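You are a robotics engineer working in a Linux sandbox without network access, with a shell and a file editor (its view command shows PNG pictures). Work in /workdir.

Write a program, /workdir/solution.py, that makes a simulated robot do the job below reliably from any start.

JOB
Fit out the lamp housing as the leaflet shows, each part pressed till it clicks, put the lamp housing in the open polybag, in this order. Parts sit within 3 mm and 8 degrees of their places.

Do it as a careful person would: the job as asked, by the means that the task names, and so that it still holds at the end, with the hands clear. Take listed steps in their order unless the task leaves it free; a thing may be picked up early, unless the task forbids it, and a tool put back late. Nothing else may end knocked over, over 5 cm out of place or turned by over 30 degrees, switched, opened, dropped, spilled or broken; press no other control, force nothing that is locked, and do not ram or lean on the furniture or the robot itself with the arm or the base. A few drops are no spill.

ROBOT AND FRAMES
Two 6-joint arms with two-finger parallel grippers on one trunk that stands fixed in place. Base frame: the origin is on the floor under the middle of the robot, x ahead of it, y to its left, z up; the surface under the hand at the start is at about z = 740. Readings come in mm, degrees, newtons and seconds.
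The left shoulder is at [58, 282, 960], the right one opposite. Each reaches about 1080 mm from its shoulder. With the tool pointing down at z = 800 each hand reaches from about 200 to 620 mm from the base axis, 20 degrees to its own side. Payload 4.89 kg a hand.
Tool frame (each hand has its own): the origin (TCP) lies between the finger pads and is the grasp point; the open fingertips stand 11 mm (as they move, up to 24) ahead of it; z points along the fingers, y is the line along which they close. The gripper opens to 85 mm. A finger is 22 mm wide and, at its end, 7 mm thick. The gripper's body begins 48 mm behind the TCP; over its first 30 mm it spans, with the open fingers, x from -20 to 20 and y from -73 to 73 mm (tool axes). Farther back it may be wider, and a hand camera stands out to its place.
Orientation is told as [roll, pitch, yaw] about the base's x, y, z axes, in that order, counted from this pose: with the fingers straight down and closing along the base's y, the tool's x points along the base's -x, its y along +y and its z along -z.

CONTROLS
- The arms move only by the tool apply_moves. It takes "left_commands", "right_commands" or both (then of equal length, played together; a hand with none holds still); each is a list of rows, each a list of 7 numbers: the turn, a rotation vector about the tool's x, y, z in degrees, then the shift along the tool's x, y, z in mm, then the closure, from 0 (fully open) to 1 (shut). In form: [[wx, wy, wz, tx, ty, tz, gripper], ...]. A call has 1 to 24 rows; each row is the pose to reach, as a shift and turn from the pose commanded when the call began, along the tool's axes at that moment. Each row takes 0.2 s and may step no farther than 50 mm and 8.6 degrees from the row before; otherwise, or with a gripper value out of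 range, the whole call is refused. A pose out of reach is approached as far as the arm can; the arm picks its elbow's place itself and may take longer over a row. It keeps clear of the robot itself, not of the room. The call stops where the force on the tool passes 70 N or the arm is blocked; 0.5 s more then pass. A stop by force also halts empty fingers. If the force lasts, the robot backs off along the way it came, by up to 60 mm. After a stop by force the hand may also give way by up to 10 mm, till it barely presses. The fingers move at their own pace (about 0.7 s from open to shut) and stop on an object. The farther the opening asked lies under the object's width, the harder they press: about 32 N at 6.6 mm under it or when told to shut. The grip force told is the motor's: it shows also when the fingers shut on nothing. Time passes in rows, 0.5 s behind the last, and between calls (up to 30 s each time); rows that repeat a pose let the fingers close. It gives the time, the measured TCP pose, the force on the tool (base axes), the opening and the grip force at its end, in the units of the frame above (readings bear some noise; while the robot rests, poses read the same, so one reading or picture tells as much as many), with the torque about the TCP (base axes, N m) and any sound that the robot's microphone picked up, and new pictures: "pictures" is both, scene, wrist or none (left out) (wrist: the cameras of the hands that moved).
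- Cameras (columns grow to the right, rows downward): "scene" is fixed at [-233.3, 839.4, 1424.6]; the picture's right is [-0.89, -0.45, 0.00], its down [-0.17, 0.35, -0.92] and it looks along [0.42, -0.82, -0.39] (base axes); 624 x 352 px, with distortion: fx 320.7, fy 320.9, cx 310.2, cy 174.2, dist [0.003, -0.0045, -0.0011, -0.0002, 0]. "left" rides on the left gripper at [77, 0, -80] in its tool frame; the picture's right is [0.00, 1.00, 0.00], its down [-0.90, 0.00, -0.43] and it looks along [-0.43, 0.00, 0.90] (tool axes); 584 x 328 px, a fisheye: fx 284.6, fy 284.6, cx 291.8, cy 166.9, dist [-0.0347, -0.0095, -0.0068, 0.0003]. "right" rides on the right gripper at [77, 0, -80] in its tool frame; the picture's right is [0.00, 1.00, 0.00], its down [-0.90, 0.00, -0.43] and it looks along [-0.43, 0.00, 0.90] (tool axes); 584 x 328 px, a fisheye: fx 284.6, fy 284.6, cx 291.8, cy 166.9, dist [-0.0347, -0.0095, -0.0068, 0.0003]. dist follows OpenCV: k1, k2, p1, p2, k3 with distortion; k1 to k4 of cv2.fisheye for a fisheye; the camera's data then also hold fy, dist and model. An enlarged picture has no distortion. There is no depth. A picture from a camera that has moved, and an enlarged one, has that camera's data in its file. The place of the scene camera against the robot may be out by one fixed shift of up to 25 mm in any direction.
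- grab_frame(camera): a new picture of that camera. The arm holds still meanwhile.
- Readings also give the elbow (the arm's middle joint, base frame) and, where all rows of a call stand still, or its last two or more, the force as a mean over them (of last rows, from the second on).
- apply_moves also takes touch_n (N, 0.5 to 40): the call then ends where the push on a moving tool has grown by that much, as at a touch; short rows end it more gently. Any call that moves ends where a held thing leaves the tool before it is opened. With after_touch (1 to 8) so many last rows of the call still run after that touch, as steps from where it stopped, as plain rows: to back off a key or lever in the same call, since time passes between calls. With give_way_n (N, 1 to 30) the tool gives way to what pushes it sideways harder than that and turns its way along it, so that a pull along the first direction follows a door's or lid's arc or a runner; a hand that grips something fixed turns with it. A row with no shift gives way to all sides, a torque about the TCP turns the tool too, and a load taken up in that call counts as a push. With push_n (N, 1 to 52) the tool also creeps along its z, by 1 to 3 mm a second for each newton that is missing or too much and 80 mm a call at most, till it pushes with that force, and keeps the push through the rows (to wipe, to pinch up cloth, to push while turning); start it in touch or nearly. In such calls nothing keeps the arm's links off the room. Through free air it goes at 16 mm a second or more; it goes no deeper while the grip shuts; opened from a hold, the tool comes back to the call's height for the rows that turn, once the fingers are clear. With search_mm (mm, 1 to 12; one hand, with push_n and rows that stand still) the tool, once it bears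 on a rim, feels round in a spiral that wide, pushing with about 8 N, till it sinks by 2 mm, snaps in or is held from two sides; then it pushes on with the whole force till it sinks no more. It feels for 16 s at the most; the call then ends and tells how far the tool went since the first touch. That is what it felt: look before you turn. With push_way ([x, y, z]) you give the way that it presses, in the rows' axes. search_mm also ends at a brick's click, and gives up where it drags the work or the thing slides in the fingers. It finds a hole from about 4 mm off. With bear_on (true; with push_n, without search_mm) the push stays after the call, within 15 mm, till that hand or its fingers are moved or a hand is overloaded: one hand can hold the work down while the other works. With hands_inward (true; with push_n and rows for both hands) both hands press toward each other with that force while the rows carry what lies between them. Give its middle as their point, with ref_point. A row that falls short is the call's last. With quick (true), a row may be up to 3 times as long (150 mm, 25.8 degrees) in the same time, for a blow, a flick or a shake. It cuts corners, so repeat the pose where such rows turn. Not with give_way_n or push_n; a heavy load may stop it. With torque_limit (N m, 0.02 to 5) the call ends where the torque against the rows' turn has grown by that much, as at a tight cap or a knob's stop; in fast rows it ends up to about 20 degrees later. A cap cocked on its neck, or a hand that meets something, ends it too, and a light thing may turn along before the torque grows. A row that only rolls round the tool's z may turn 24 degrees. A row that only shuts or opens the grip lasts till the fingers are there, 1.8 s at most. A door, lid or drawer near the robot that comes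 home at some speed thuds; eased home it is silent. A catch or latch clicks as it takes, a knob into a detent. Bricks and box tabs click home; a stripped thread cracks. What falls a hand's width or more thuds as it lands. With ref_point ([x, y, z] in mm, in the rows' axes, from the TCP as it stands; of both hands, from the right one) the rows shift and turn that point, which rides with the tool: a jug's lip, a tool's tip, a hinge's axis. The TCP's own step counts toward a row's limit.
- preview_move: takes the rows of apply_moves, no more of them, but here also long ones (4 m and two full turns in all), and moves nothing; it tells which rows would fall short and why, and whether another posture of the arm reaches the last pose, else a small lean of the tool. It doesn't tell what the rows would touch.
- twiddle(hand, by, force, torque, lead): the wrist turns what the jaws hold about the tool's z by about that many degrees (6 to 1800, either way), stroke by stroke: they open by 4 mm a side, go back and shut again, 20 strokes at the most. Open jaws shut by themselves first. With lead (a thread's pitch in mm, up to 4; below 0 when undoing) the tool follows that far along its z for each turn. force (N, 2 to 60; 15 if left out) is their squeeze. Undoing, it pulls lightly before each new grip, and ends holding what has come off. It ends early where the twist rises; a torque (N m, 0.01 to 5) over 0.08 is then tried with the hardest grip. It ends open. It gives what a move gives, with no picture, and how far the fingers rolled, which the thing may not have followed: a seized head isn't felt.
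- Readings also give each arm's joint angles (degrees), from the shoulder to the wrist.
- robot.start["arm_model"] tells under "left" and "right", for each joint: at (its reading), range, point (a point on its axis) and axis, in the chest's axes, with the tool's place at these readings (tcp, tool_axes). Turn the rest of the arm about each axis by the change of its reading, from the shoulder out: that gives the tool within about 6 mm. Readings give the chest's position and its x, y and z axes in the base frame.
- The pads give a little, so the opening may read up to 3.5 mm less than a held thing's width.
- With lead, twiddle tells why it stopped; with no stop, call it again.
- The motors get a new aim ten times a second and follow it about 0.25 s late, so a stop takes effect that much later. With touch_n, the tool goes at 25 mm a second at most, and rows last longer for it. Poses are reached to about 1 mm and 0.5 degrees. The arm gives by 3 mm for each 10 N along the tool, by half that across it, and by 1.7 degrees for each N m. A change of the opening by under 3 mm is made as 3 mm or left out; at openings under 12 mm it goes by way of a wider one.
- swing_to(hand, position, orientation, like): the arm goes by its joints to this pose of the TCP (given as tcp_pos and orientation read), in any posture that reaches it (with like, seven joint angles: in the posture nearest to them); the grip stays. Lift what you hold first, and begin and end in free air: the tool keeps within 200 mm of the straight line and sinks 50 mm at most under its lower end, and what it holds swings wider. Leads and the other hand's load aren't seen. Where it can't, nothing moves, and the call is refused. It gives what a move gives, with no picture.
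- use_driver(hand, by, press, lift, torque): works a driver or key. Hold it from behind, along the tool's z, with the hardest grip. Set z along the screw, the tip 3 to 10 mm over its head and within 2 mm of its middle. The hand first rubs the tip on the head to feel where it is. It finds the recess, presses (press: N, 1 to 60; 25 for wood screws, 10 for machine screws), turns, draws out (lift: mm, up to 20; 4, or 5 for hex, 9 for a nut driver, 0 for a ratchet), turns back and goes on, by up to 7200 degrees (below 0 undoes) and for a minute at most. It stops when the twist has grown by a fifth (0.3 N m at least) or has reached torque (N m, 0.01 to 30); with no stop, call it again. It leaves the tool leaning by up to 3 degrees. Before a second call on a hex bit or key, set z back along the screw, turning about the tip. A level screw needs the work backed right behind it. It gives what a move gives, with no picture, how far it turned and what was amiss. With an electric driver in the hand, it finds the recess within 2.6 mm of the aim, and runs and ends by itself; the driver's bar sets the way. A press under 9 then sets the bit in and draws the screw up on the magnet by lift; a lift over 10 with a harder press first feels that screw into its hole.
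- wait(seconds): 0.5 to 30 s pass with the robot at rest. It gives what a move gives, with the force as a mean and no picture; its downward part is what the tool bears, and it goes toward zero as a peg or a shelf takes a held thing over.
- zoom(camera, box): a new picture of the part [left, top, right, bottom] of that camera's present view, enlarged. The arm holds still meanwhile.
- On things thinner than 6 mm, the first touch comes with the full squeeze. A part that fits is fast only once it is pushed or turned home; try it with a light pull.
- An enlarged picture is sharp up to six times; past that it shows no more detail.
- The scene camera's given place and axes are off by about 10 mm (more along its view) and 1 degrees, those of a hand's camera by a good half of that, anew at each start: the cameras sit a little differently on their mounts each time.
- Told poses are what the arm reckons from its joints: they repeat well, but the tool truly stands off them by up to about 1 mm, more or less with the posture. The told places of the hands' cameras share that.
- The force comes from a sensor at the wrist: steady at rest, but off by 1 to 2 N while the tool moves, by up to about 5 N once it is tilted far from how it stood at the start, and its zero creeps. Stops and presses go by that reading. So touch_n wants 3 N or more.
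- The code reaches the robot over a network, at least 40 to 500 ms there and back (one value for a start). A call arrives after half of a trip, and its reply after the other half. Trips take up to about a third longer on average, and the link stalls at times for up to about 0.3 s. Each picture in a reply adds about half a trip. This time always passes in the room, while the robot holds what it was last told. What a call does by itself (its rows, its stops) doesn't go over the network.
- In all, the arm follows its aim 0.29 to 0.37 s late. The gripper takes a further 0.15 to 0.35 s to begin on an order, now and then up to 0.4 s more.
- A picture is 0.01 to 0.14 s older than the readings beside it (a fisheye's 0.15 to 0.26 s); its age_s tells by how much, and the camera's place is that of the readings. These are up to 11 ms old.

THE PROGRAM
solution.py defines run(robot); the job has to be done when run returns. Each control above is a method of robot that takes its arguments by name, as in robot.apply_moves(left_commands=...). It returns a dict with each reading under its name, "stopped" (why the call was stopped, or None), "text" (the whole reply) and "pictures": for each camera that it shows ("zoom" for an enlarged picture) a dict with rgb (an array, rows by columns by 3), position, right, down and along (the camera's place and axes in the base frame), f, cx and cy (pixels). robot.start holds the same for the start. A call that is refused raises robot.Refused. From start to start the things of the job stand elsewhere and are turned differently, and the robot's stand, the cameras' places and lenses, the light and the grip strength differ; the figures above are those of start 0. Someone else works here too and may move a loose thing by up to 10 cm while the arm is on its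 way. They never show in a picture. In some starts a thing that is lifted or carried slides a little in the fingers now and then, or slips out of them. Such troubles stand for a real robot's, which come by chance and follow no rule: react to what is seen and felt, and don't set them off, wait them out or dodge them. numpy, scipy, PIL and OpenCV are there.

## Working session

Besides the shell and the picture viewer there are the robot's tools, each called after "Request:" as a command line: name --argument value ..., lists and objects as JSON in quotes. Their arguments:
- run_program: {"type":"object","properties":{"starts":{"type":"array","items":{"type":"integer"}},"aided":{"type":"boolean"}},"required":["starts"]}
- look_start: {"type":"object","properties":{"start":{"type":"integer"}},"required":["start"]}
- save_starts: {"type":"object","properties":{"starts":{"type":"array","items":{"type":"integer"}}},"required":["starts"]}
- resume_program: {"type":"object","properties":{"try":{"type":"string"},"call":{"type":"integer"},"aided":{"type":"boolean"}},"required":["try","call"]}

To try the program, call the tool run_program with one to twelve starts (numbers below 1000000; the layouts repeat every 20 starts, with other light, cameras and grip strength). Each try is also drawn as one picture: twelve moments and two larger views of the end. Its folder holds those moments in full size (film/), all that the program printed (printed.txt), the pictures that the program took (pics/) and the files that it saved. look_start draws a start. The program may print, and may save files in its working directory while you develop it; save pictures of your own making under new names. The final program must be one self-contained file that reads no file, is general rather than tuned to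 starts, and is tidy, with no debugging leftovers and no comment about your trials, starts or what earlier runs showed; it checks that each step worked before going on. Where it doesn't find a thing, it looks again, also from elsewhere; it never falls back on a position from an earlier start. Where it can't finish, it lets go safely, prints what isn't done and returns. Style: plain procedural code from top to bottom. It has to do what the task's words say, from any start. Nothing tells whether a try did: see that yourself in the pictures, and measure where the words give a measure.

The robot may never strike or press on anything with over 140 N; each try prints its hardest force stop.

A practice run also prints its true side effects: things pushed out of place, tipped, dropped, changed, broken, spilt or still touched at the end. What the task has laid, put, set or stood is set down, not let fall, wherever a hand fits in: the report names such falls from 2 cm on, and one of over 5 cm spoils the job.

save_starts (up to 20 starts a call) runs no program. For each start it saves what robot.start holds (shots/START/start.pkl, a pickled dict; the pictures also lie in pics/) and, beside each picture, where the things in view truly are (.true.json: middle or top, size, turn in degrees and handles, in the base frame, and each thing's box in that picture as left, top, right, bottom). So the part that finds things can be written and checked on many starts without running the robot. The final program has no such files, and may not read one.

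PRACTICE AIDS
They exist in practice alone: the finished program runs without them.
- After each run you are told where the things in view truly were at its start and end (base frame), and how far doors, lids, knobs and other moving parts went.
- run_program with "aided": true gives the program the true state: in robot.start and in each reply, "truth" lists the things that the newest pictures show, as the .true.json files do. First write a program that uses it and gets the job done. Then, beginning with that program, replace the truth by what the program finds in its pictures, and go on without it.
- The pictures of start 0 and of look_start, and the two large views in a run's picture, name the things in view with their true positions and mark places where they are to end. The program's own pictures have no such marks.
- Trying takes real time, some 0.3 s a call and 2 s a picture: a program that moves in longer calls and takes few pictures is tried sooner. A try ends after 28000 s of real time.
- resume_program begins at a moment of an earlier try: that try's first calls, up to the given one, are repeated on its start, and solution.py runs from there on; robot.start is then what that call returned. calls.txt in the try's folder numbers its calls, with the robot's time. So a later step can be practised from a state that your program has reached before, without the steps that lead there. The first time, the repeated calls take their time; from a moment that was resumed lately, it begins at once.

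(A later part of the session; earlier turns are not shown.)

View /workdir/v/m.png

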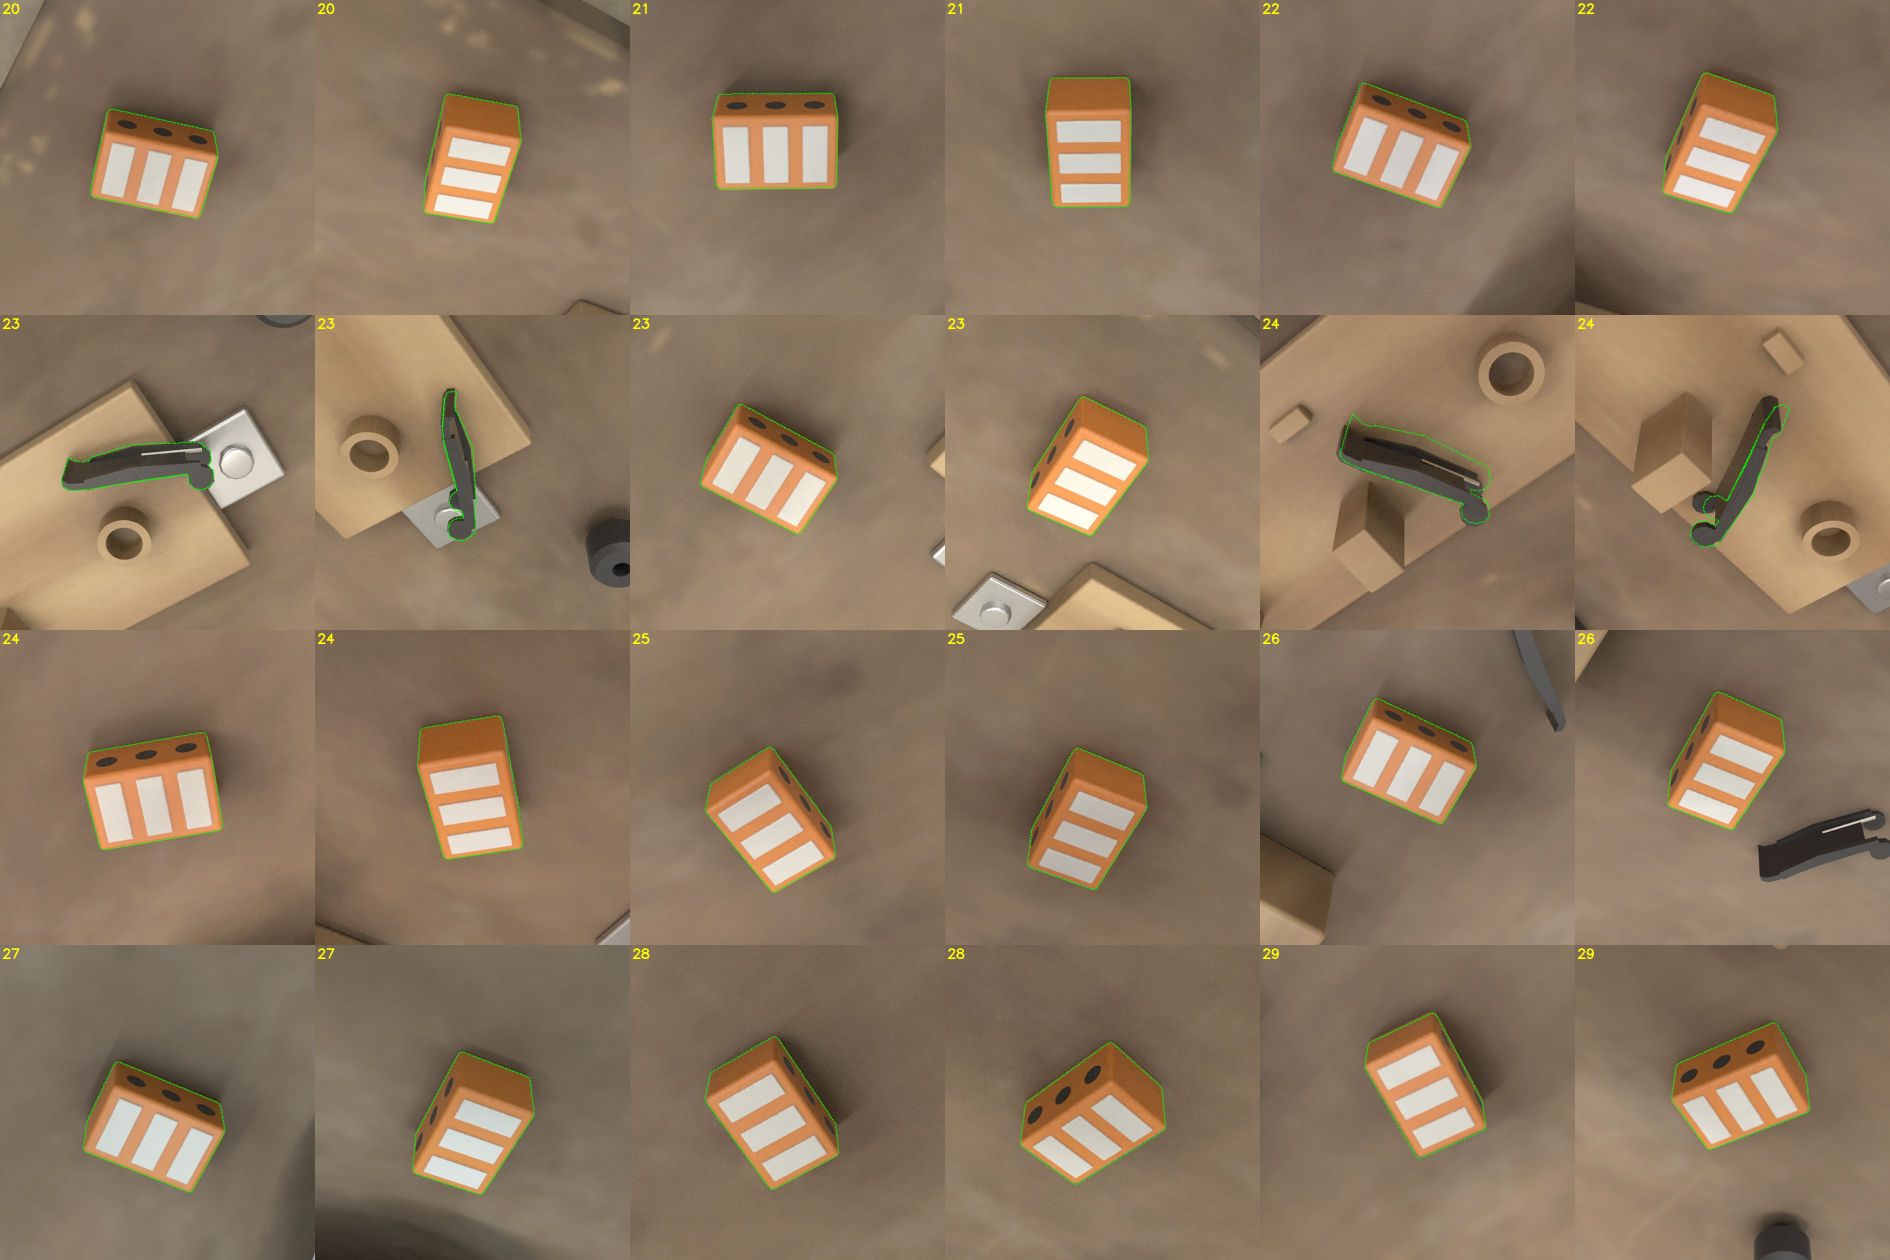

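```bash
cd /workdir && ls . src dev && cat src/a_head.py src/b_shapes.py src/c_arm.py
```

```text
.:
dev
pics
runs
shots
solution.py
src
start0
v

dev:
ba.py
ba2.py
c_h.npy
c_r.npy
cal.pkl
collect.py
core.py
data.py
e1.py
e10.py
e11.py
e12.py
e2.py
e3.py
e4.py
e5.py
e6.py
e7.py
e8.py
e9.py
fit.py
lib0.py
mont.py
show.py
state.pkl
t1.py
t10.py
t11.py
t2.py
t3.py
t4.py
t5.py
t6.py
t7.py
t8.py
t9.py
x.py

src:
a_head.py
b_shapes.py
c_arm.py
d_see.py
e_housing.py
f_fit.py
g_bench.py
h_parts.py
"""Fits out the lamp housing as the leaflet shows, then sets it down in the open polybag.

Lengths are in mm and angles in degrees. A pose is a 4 x 4 matrix, in the base frame unless said otherwise.
"""
from functools import lru_cache
from itertools import product

import cv2
import numpy as np
from numpy.linalg import inv, norm
from scipy.optimize import least_squares
from scipy.spatial import ConvexHull
from scipy.spatial.transform import Rotation

X, Y, UP = np.eye(3)
TABLE = 740.0
HANDS = ("left", "right")

readings = {}   # the newest readings of the robot
jaws = {}       # hand: the opening last asked for
cameras = {}    # hand: the data of its camera
things = {}     # name: pose of what has been found
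bench = {}      # the map of the bench top
obstacles = {}  # name: the planes of a convex body to keep clear of


# ---------------------------------------------------------------- geometry

def unit(vector):
    return np.asarray(vector, float) / norm(vector)


def shift(*offset):
    pose = np.eye(4)
    pose[:3, 3] = np.hstack(offset)
    return pose


def turn(axis, degrees):
    pose = np.eye(4)
    pose[:3, :3] = Rotation.from_rotvec(unit(axis) * degrees, degrees=True).as_matrix()
    return pose


def frame(origin, y, z):
    pose = shift(origin)
    pose[:3, :3] = np.c_[np.cross(y, z), y, z]
    return pose


def apply(pose, points):
    return np.asarray(points, float) @ pose[:3, :3].T + pose[:3, 3]


def rotation_vector(pose):
    return Rotation.from_matrix(pose[:3, :3]).as_rotvec(degrees=True)


def heading(vector):
    return np.degrees(np.arctan2(vector[1], vector[0]))


def angle_between(a, b):
    return np.degrees(np.arccos(np.clip(unit(a) @ unit(b), -1, 1)))


def box(xs, ys, zs):
    return np.array(list(product(xs, ys, zs)), float)


def prism(profile, *ys):
    return np.array([(x, y, z) for x, z in profile for y in ys], float)


def circle(radius, corners=24):
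    angles = np.arange(corners) * 2 * np.pi / corners
    return radius * np.c_[np.cos(angles), np.sin(angles)]


def lathe(*rings):
    """A round body from (radius, height) pairs."""
    return np.array([(x, y, z) for radius, z in rings for x, y in circle(radius)])


def rounded_box(length, width, height, radius):
    """A box about its middle, with rounded edges."""
    bulge = [radius * unit(way) for way in product((0, 1), repeat=3) if any(way)]
    corner = np.array([length, width, height]) / 2 - radius + bulge
    return np.vstack([corner * signs for signs in product((-1, 1), repeat=3)])


# ---------------------------------------------------------------- shapes of the things, as lists of convex pieces

# The clip is drawn as fitted: origin between its lugs, x outward. FLAT lays it lugs down about its middle.
FLAT = shift(-16.1, 0, -0.4) @ turn(Y, -48.5)
CLIP_SIDES = [(circle(3.35, 10), 5.1), ([(1, 3), (2.9, 3), (14.5, -11.3), (10.7, -14), (3.05, -1.6)], 5.6),
              ([(14.5, -11.3), (19.15, -22.8), (16.75, -24.2), (10.7, -14)], 5.6)]
CLIP_BLADE = [[(3.05, -1.6), (4.4, -0.7), (12, -13.2), (10.7, -14)],
              [(10.7, -14), (12, -13.2), (18.55, -23.15), (19.85, -25.5), (19.55, -27.7), (16.75, -24.2)],
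              [(19.85, -25.5), (23.05, -27.1), (21.55, -28.25), (19.55, -27.7)]]
CLIP = ([prism(profile, side * inner, side * 6.9) for side in (-1, 1) for profile, inner in CLIP_SIDES]
        + [prism(profile, -6.9, 6.9) for profile in CLIP_BLADE])

# Each part has its origin in its middle and z up as it stands ready to be taken.
SHAPES = {
    "clip": [apply(FLAT, piece) for piece in CLIP],
    "grommet": [lathe((4.8, -9.25), (4.8, -4)), lathe((9, -4.25), (9, 7.2), (7, 9.25))],
    "block": [rounded_box(30, 20, 16, 1.2)],
    "cover": [rounded_box(42, 32, 22, 2.5)],
    "driver": [rounded_box(66, 32, 22, 2)],
}
SIZES = {kind: np.ptp(np.vstack(pieces), axis=0) for kind, pieces in SHAPES.items()}

# The housing's frame has its origin on the axis, level with the screw heads, and the lifting tab toward -y.
HOUSING_HEIGHT = 69.8
SCREWS = box((-13.5, 13.5), (-66.8, 66.8), (0,))
BOSSES = box((-33,), (-34, 34), (0,))
HOUSING = [lathe((86, -40), (86, -35)), lathe((76, -35), (73, 0.5)), box((-13, 13), (-41.5, -38.5), (0, 24.5))]
NEST = [box((-53, 53), (-92, 92), (-70, -40)), box((-12, 12), (-114, 114), (-70, -65))]

# The leaflet's frame has its origin in the middle of its front edge, with x toward the back.
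LEAFLET = [np.vstack([box((0, 193), (-210, 210), (0,)), box((96,), (-210, 210), (265,))])]
BAG = [box((-115, 115), (-115, 115), (0, 110))]
BOARD = [box((-32, 32), (-75, 75), (0, 7.8))]
STEEL_TABS = [box((-9, 14), (side * 75, side * 97), (0, 2)) for side in (-1, 1)]
RACK = (BOARD + STEEL_TABS + [lathe((5, 0), (5, 5)) + (2.5, y, 0) for y in (-87, 87)]
        + [box(xs, (y - 5, y + 5), (0, top)) for xs, top in (((7, 22), 34), ((-20, -15.5), 10)) for y in (-50, 0)]
        + [lathe((8, 0), (8, 17)) + (3, 50, 0)])


# ---------------------------------------------------------------- the arms: reach and room

def tool_pose(hand):
    pose = shift(readings[hand + "_tcp_pos"])
    pose[:3, :3] = Rotation.from_euler("xyz", readings[hand + "_orientation"], degrees=True).as_matrix()
    return pose @ turn(Y, 180)


def arm_base(hand):
    return np.array([60, 420 if hand == "left" else -420, 960])


def wrist_of(hand, position, z):
    """The wrist's middle, the level direction in which the arm points and the axis of the wrist's middle joint."""
    wrist = position - 242 * z
    span = wrist - arm_base(hand)
    aim = np.radians(heading(span)) + np.sign(arm_base(hand)[1]) * np.arcsin(min(1, 134 / norm(span[:2])))
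    ahead = np.array([np.cos(aim), np.sin(aim), 0])
    return wrist, ahead, unit(np.cross(z, np.cross(UP, ahead)))


def spin_of(hand, pose):
    """The last joint's angle; at 0 the camera is on the robot's side of the tool."""
    link = wrist_of(hand, pose[:3, 3], pose[:3, 2])[2]
    return np.degrees(np.arctan2(link @ pose[:3, 1], -link @ pose[:3, 0]))


def spare_reach(hand, pose):
    """How far the arm is from being stretched out at this pose; below 0 if it cannot take the pose."""
    wrist, ahead, link = wrist_of(hand, pose[:3, 3], pose[:3, 2])
    span = wrist - 100 * link - arm_base(hand)
    if abs(spin_of(hand, pose)) > 163 or span @ ahead < 200 or pose[2, 2] > -0.25:
        return -1
    return 808 - np.hypot(span @ ahead, span[2])


def tip_depth(opening):
    """How far the fingertips stand ahead of the TCP."""
    return np.interp(opening, [16, 28.5, 40.6, 55.4, 70.6, 85], [24.2, 23.6, 22.3, 20, 16.2, 10.8])


def finger_shape(opening):
    tip, half = tip_depth(opening), opening / 2
    blocks = [(11, 0, 7, 0, 37.5), (7.5, 7, 13.5, 6, 40), (15, 0, 30, 38, 56)]
    return [box((-x, x), (side * (half + y0), side * (half + y1)), (tip - z0, tip - z1))
            for side in (-1, 1) for x, y0, y1, z0, z1 in blocks]


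def palm_shape(opening):
    half = max(62, opening / 2 + 32)
    return [box((-20, 20), (-half, half), (-32, -80)), box((-38, 38), (-42, 42), (-80, -190)),
            box((38, 99), (-22, 22), (-76, -115)), box((-51, -28), (-22, 22), (-80, -120))]


def skin(corners, spacing):
    """Points on the surface of a box."""
    low, high = corners.min(0), corners.max(0)
    points = box(*[np.linspace(a, b, int((b - a) / spacing) + 2) for a, b in zip(low, high)])
    return points[((points == low) | (points == high)).any(1)]


@lru_cache(None)
def gripper_points(opening):
    return np.vstack([skin(piece, 8) for piece in finger_shape(opening)]
                     + [skin(piece, 22) for piece in palm_shape(opening)])


def add_obstacle(name, pieces, pose):
    obstacles[name] = [ConvexHull(apply(pose, piece)) for piece in pieces]


def gap_to_obstacles(points, ignore=()):
    """For each point its distance from the nearest obstacle, at most 60."""
    gap = np.full(len(points), 60.0)
    for name, hulls in obstacles.items():
        for hull in hulls if name not in ignore else ():
            near = np.maximum(hull.min_bound - points, points - hull.max_bound).max(1) < 60
            if near.any():
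                planes = (points[near] @ hull.equations[:, :3].T + hull.equations[:, 3]).max(1)
                gap[near] = np.minimum(gap[near], planes)
    return gap


def room(hand, pose, opening, ignore=()):
    """The least gap between the hand with its wrist and the obstacles. Only the fingertips may near the table."""
    points = apply(pose, gripper_points(round(opening)))
    behind = gripper_points(round(opening))[:, 2] < -14
    wrist, ahead, link = wrist_of(hand, pose[:3, 3], pose[:3, 2])
    joint = wrist - 100 * link
    balls = np.array([wrist, joint, joint + np.sign(arm_base(hand)[1]) * 127 * np.cross(UP, ahead)])
    shells = (balls[:, None] + 62 * np.vstack([np.eye(3), -np.eye(3)])).reshape(-1, 3)
    points = np.vstack([points[behind], shells, points[~behind]])
    bulk = behind.sum() + len(shells)
    gap = gap_to_obstacles(points, ignore)
    return min(gap[:bulk].min() - 4, gap[bulk:].min(), points[:bulk, 2].min() - TABLE - 4)


# ---------------------------------------------------------------- the arms: moves

def play(robot, hand, steps, **options):
    """One call of apply_moves; the steps are poses in the frame of the tool."""
    closure = float(np.clip(1 - jaws[hand] / 85, 0, 1))
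    rows = [[*map(float, rotation_vector(step)), *map(float, step[:3, 3]), closure] for step in steps]
    reply = robot.apply_moves(**{hand + "_commands": rows}, **options)
    readings.update(reply)
    return reply


def way_between(hand, start, goal, stride):
    """Poses along the straight line, with the wrist turning the way that its joint allows."""
    spins = spin_of(hand, start), spin_of(hand, goal)
    count = int(max(norm(goal[:3, 3] - start[:3, 3]) / stride, norm(rotation_vector(inv(start) @ goal)) / 7)) + 1
    while True:
        way = [start]
        for share in np.arange(1, count + 1) / count:
            blend = (1 - share) * start + share * goal
            position, z = blend[:3, 3], unit(blend[:3, 2])
            x = -apply(turn(z, spins[0] + share * (spins[1] - spins[0])), wrist_of(hand, position, z)[2])
            way.append(frame(position, np.cross(z, x), z))
        if max(norm(rotation_vector(inv(a) @ b)) for a, b in zip(way, way[1:])) < 8:
            return way
        count += 1 + count // 6


def move(robot, hand, *goals, stride=45, rest=1, **options):
    """Goes through the goals in straight lines. Returns why the robot stopped short, or None."""
    way = [tool_pose(hand)]
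    for goal in goals:
        way += way_between(hand, way[-1], goal, stride)[1:]
    way += [way[-1]] * rest
    for first in range(0, len(way) - 1, 24):
        reply = play(robot, hand, [inv(way[first]) @ pose for pose in way[first + 1:first + 25]], **options)
        if reply["stopped"]:
            return reply["stopped"]
    return None


def set_jaws(robot, hand, opening):
    jaws[hand] = opening
    play(robot, hand, [np.eye(4)] * 2)


def raised(pose, height):
    """The pose, lifted so that the TCP is at least this high over the table."""
    return shift(0, 0, max(0, TABLE + height - pose[2, 3])) @ pose


def travel(robot, hand, goal, rest=1):
    """Goes to the goal by the lowest route that has room, from and to poses in free air."""
    start, opening = tool_pose(hand), readings[hand + "_opening"]
    best = (-np.inf, None)
    for height, back in product((0, 150, 200, 270), (0, 60, 150)):
        route = [shift(-back, 0, 0) @ raised(pose, height) for pose in (start, goal)] + [goal]
        way = [pose for a, b in zip([start] + route, route) for pose in way_between(hand, a, b, 25)[1:]]
        slack = np.inf
        for pose in way:
            away = min(norm(pose[:3, 3] - end[:3, 3]) for end in (start, goal))
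            slack = min(slack, room(hand, pose, opening) - min(22, away / 3))
            if spare_reach(hand, pose) < -5:
                slack = min(slack, -50)
            if slack < best[0]:
                break
        if slack > best[0]:
            best = (slack, route)
        if slack > 0:
            break
    return move(robot, hand, *best[1], rest=rest)


def park(robot, hand):
    travel(robot, hand, shift(400, 1.1 * arm_base(hand)[1], TABLE + 400) @ turn(Y, 180), rest=0)
```

```bash
cd /workdir && cat src/d_see.py src/e_housing.py src/f_fit.py
```

```text
# ---------------------------------------------------------------- pictures

def picture_pose(picture):
    left, _, right = np.linalg.svd(np.c_[picture["right"], picture["down"], picture["along"]])
    pose = shift(picture["position"])
    pose[:3, :3] = left @ right
    return pose


def small_pose(numbers):
    pose = shift(numbers[:3])
    pose[:3, :3] = Rotation.from_rotvec(numbers[3:], degrees=True).as_matrix()
    return pose


def eye_of(view):
    """The camera's pose, corrected for how it really sits on its mount."""
    return view["told"] @ cameras[view["hand"]]["correction"] if view["hand"] else view["told"]


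def project(view, points, eye=None):
    seen = apply(inv(eye_of(view) if eye is None else eye), points)
    return seen[..., :2] / np.maximum(seen[..., 2:], 1) * view["f"] + view["centre"]


def sample(image, pixels, outside=0):
    return cv2.remap(image, np.float32(pixels), None, cv2.INTER_LINEAR, borderValue=(outside,) * 3)


def silhouette(view, pieces, pose):
    mask = np.zeros(view["rgb"].shape[:2], np.uint8)
    for piece in pieces:
        pixels = np.clip(project(view, apply(pose, piece)), -4000, 4000)
        cv2.fillConvexPoly(mask, cv2.convexHull(np.int32(pixels * 8)), 1, shift=3)
    return mask


def photograph(robot, hand, target, radius):
    """An enlarged picture of what lies within the radius of the target."""
    camera = cameras[hand]
    ray = apply(inv(tool_pose(hand) @ camera["mount"] @ camera["correction"]), target)
    middle = camera["centre"] + camera["f"] * np.radians(angle_between(ray, UP)) * ray[:2] / (norm(ray[:2]) + 1e-9)
    half = np.clip(camera["f"] * np.arctan(radius / norm(ray)), 45, min(camera["size"]) / 2)
    middle = np.clip(middle, half, camera["size"] - half)
    picture = robot.zoom(camera=hand, box=[*map(float, middle - half), *map(float, middle + half)])["pictures"]["zoom"]
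    return {"hand": hand, "rgb": picture["rgb"], "f": picture["f"], "centre": np.array([picture["cx"], picture["cy"]]),
            "told": picture_pose(picture), "tool": tool_pose(hand), "opening": readings[hand + "_opening"]}


def viewpoint(hand, target, distance, azimuth, elevation):
    """The free tool pose from which the camera sees the target most nearly as wished, or None."""
    others = product(range(-160, 161, 20), (88, 80, 72, 64, 56, 48, 40), (1, 1.25, 1.5))
    wishes = [(azimuth, elevation, 1), *others]
    wishes.sort(key=lambda w: abs(w[0] - azimuth) + 2.5 * abs(w[1] - elevation) + 100 * w[2])
    facing = heading(wrist_of(hand, target, -UP)[1])
    for swing, slope, farther in wishes:
        stand = shift(target) @ turn(UP, facing + swing)
        eye = apply(stand @ turn(Y, slope), [-distance * farther, 0, 0])
        pose = stand @ turn(Y, 180 + slope - 64.5 - np.clip(slope - 64.5, 0, 12))
        pose[:3, 3] += eye - (pose @ cameras[hand]["mount"])[:3, 3]
        if spare_reach(hand, pose) > 3 and room(hand, pose, readings[hand + "_opening"]) > 22:
            return pose
    return None


def look(robot, hand, target, radius, distance, azimuth, elevation):
    pose = viewpoint(hand, target, distance, azimuth, elevation)
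    if pose is not None:
        travel(robot, hand, pose, rest=2)
    return photograph(robot, hand, target, radius)


def begin(robot):
    readings.update(robot.start)
    for hand in HANDS:
        picture = robot.start["pictures"][hand]
        jaws[hand] = 85
        cameras[hand] = {"mount": inv(tool_pose(hand)) @ picture_pose(picture), "correction": np.eye(4),
                         "f": picture["f"], "centre": np.array([picture["cx"], picture["cy"]]),
                         "size": np.array(picture["rgb"].shape[1::-1])}


# ---------------------------------------------------------------- finding flat patterns

def plane_points(half_x, half_y, step):
    return np.meshgrid(np.arange(-half_x, half_x + step / 2, step), np.arange(-half_y, half_y + step / 2, step),
                       indexing="ij")


def flatten(view, image, pose, half_x, half_y, step):
    """The image as it would look painted on the xy plane of the pose."""
    x, y = plane_points(half_x, half_y, step)
    return sample(image, project(view, apply(pose, np.dstack([x, y, 0 * x]))))


def match(view, image, pattern, pose, reach, angles=(0,)):
    """Slides and turns a pattern on the xy plane of the pose. Returns the best likeness and its pose."""
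    half_x, half_y, step, paint = pattern
    template = cv2.GaussianBlur(np.float32(paint(*plane_points(half_x, half_y, step))), (0, 0), 2)
    best = (-1, pose)
    for angle in angles:
        turned = pose @ turn(UP, angle)
        flat = flatten(view, image, turned, half_x + reach, half_y + reach, step)
        flat[::2] += 0.04  # a faint hatching, so that blank areas match nothing
        _, likeness, _, (column, row) = cv2.minMaxLoc(cv2.matchTemplate(flat, template, cv2.TM_CCOEFF_NORMED))
        if likeness > best[0]:
            best = (likeness, turned @ shift(row * step - reach, column * step - reach, 0))
    return best


def brightness(view):
    return np.log(np.float32(view["rgb"]).mean(2) + 20)


def fingers_in(view):
    mask = silhouette(view, finger_shape(view["opening"]), view["tool"])
    return cv2.dilate(mask, np.ones((15, 15), np.uint8)) > 0


# ---------------------------------------------------------------- the housing, and the cameras' true mounts

def paint_cross(x, y):
    return 1.0 - ((np.maximum(abs(x), abs(y)) < 1.7) & (np.minimum(abs(x), abs(y)) < 0.4))


def paint_deck(x, y):
    seats = (abs(x) < 18) & (abs(abs(y) - 66.8) < 4.5)
    return 1.0 - (seats | (np.hypot(x, y) < 5) | (np.hypot(x + 33, abs(y) - 34) < 1.5))


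DISC = (116, 116, 2, lambda x, y: np.hypot(x, y) < 82)
DECK = (38, 74, 0.5, paint_deck)
SCREW = (4, 4, 0.1, lambda x, y: (np.hypot(x, y) < 2.7) * (0.4 + 0.6 * paint_cross(x, y)))
CROSS = (1.4, 1.4, 0.1, paint_cross)
BOSS = (2.8, 2.8, 0.1, lambda x, y: np.hypot(x, y) > 1.4)


def landmarks(view, housing, reach):
    """The screws and boss holes that the view shows, as (place on the housing, pixel)."""
    image, hidden, found = brightness(view), np.float32(fingers_in(view)), []
    for point in np.vstack([SCREWS, BOSSES]):
        is_screw = abs(point[1]) > 50
        likeness, pose = match(view, image, SCREW if is_screw else BOSS, housing @ shift(point), reach)
        if is_screw:
            likeness, pose = match(view, image, CROSS, pose, 0.8)
        pixel = project(view, pose[:3, 3])
        if likeness > 0.55 and sample(hidden, [[pixel]], 1)[0, 0] == 0:
            found.append((point, pixel))
    return found


def on_level(numbers, near):
    return near @ shift(numbers[0], numbers[1], 0) @ turn(UP, numbers[2])


def misses(view, marks, housing, eye=None):
    """How far the landmarks lie from where the housing's pose puts them, in mm."""
    points, pixels = (np.array(column) for column in zip(*marks))
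    scale = norm(view["told"][:3, 3] - housing[:3, 3]) / view["f"]
    return (project(view, apply(housing, points), eye) - pixels) * scale


def solve_mount(views, housing):
    """Fits the camera's mount and the housing's pose to the landmarks of all views."""
    def errors(numbers):
        pose, correction = on_level(numbers, housing), small_pose(numbers[3:])
        return np.concatenate([misses(view, marks, pose, view["told"] @ correction).ravel() for view, marks in seen]
                              + [numbers[3:] / [50, 50, 50, 8, 8, 8]])

    numbers, camera = np.zeros(9), cameras[views[0]["hand"]]
    poses = [match(view, brightness(view), DECK, housing, 14)[1] for view in views]
    for reach in (6, 3, 1.2, 1):
        seen = [(view, landmarks(view, pose, reach)) for view, pose in zip(views, poses)]
        seen = [(view, marks) for view, marks in seen if marks]
        fit = least_squares(errors, numbers, loss="cauchy", f_scale=reach / 4)
        numbers = fit.x
        camera["correction"], poses = small_pose(numbers[3:]), [on_level(numbers, housing)] * len(views)
    return poses[0], camera["correction"], fit, seen


# ---------------------------------------------------------------- colours and outlines

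def log_colours(view):
    colours = np.log(cv2.GaussianBlur(np.float32(view["rgb"]), (0, 0), 1) + 8)
    red, green, blue = colours.transpose(2, 0, 1)
    return np.dstack([blue - red, green - (red + blue) / 2, colours.mean(2)])


def tones(view):
    """How much cooler, greener and lighter than the bench top each pixel is."""
    if "tones" not in view:
        colours, hue = log_colours(view), cameras[view["hand"]]["bench hue"]
        wood = abs(colours[..., 0] - hue[0]) < 0.08
        view["tones"] = colours - np.float32([*hue, np.median(colours[wood if wood.mean() > 0.02 else ..., 2])])
    return view["tones"]


def ramp(values, low, high):
    return np.clip((values - low) / (high - low), 0, 1)


def looks_like(kind, colours):
    """From 0 to 1 for each pixel: whether it has a colour of this kind of thing."""
    cool, _, light = colours.transpose(2, 0, 1)
    if kind == "bag":
        return ramp(cool, 0.02, 0.14)
    if kind == "rack":
        return ramp(cool, -0.02, -0.18) * ramp(cool, -0.6, -0.45)
    if kind == "block":
        return np.maximum(ramp(cool, -0.3, -0.8), ramp(cool, 0.08, 0.26))
    if kind in ("driver", "leaflet"):
        return ramp(cool, 0.06, 0.26)
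    darkest = np.maximum(ramp(cool, 0.06, 0.24), ramp(light, -0.9, -1.2) * ramp(cool, -0.05, 0.05))
    return darkest * (ramp(light, 0.6, 0.4) if kind == "cover" else ramp(light, 0.3, 0.1))


def marked(view, kind):
    """The view with its likeness to a kind of thing; what the fingers hide is unknown."""
    return dict(view, like=np.where(fingers_in(view), np.float32(np.nan), np.float32(looks_like(kind, tones(view)))))


def outline(view, pieces, pose, count=130):
    """Points of the thing that lie on its outline in the view, with the outward normals in the picture."""
    starts, ends = [], []
    for piece in pieces:
        points = apply(pose, piece)
        hull = cv2.convexHull(np.float32(project(view, points)), returnPoints=False).ravel()
        starts.append(points[hull])
        ends.append(points[np.roll(hull, -1)])
    starts, ends = np.vstack(starts), np.vstack(ends)
    edges = project(view, ends) - project(view, starts)
    lengths = norm(edges, axis=1) + 1e-9
    steps = np.linspace(0, lengths.sum(), int(count * len(pieces) ** 0.5), endpoint=False)
    edge = np.searchsorted(np.cumsum(lengths), steps)
    points = ends[edge] + (starts - ends)[edge] * ((np.cumsum(lengths)[edge] - steps) / lengths[edge])[:, None]
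    normals = edges[edge, ::-1] * [1, -1] / lengths[edge, None]
    outer = sample(silhouette(view, pieces, pose), [project(view, points) + 2 * normals])[0] == 0
    return points[outer], normals[outer]


def fit_outline(views, pieces, pose, reaches, free=np.eye(6)):
    """Moves the pose till the outline lies on the edges seen; each row of free is a shift and turn it may make."""
    size = norm(np.ptp(np.vstack(pieces), axis=0)) / 3
    for reach in reaches:
        slopes, gaps, weights = [], [], []
        offsets, middle = np.linspace(-1.5, 1.5, 31) * reach, pose[:3, 3]
        for view in views:
            points, normals = outline(view, pieces, pose)
            pixels, scale = project(view, points), view["f"] / norm(middle - view["told"][:3, 3])
            lines = sample(view["like"], pixels[:, None] + normals[:, None] * offsets[:, None] * scale, np.nan)
            drop = np.nan_to_num(sum(lines[:, 5 - k:26 - k] - lines[:, 5 + k:26 + k] for k in range(1, 6))) / 5
            drop = np.maximum(drop, 0) * np.exp(-0.7 * (offsets[5:26] / reach) ** 2)
            peak = np.where(drop > 0.7 * drop.max(1, keepdims=True), drop, 0)
            nudges = [*np.eye(3), *(np.cross(axis, points - middle) / size for axis in np.eye(3))]
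            slopes.append(np.stack([((project(view, points + nudge / 10) - pixels) * normals).sum(1) * 10 / scale
                                    for nudge in nudges], 1))
            gaps.append(peak @ offsets[5:26] / (peak.sum(1) + 1e-9))
            weights.append(drop.max(1))
        slopes, gaps, weights = np.vstack(slopes) @ free.T, np.concatenate(gaps), np.concatenate(weights)
        step = np.zeros(len(free))
        for _ in range(3):
            weighted = slopes.T * weights / (1 + ((gaps - slopes @ step) / (0.4 * reach)) ** 2)
            step = np.linalg.solve(weighted @ slopes + 0.5 * np.eye(len(free)), weighted @ gaps)
        step = step @ free
        pose = shift(middle) @ small_pose(np.r_[step[:3], np.degrees(step[3:] / size)]) @ shift(-middle) @ pose
    return pose


def agreement(views, pieces, pose):
    """The overlap of the thing's silhouette with what is seen in and just around it, from 0 to 1."""
    both = either = 0
    for view in views:
        mask = silhouette(view, pieces, pose)
        rim = int(8 * view["f"] / norm(pose[:3, 3] - view["told"][:3, 3]))
        seen = (view["like"] > 0.5) & (cv2.dilate(mask, np.ones((rim, rim), np.uint8)) > 0)
        both += (seen & (mask > 0)).sum()
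        either += ((seen | (mask > 0)) & ~np.isnan(view["like"])).sum()
    return both / max(either, 1)
```

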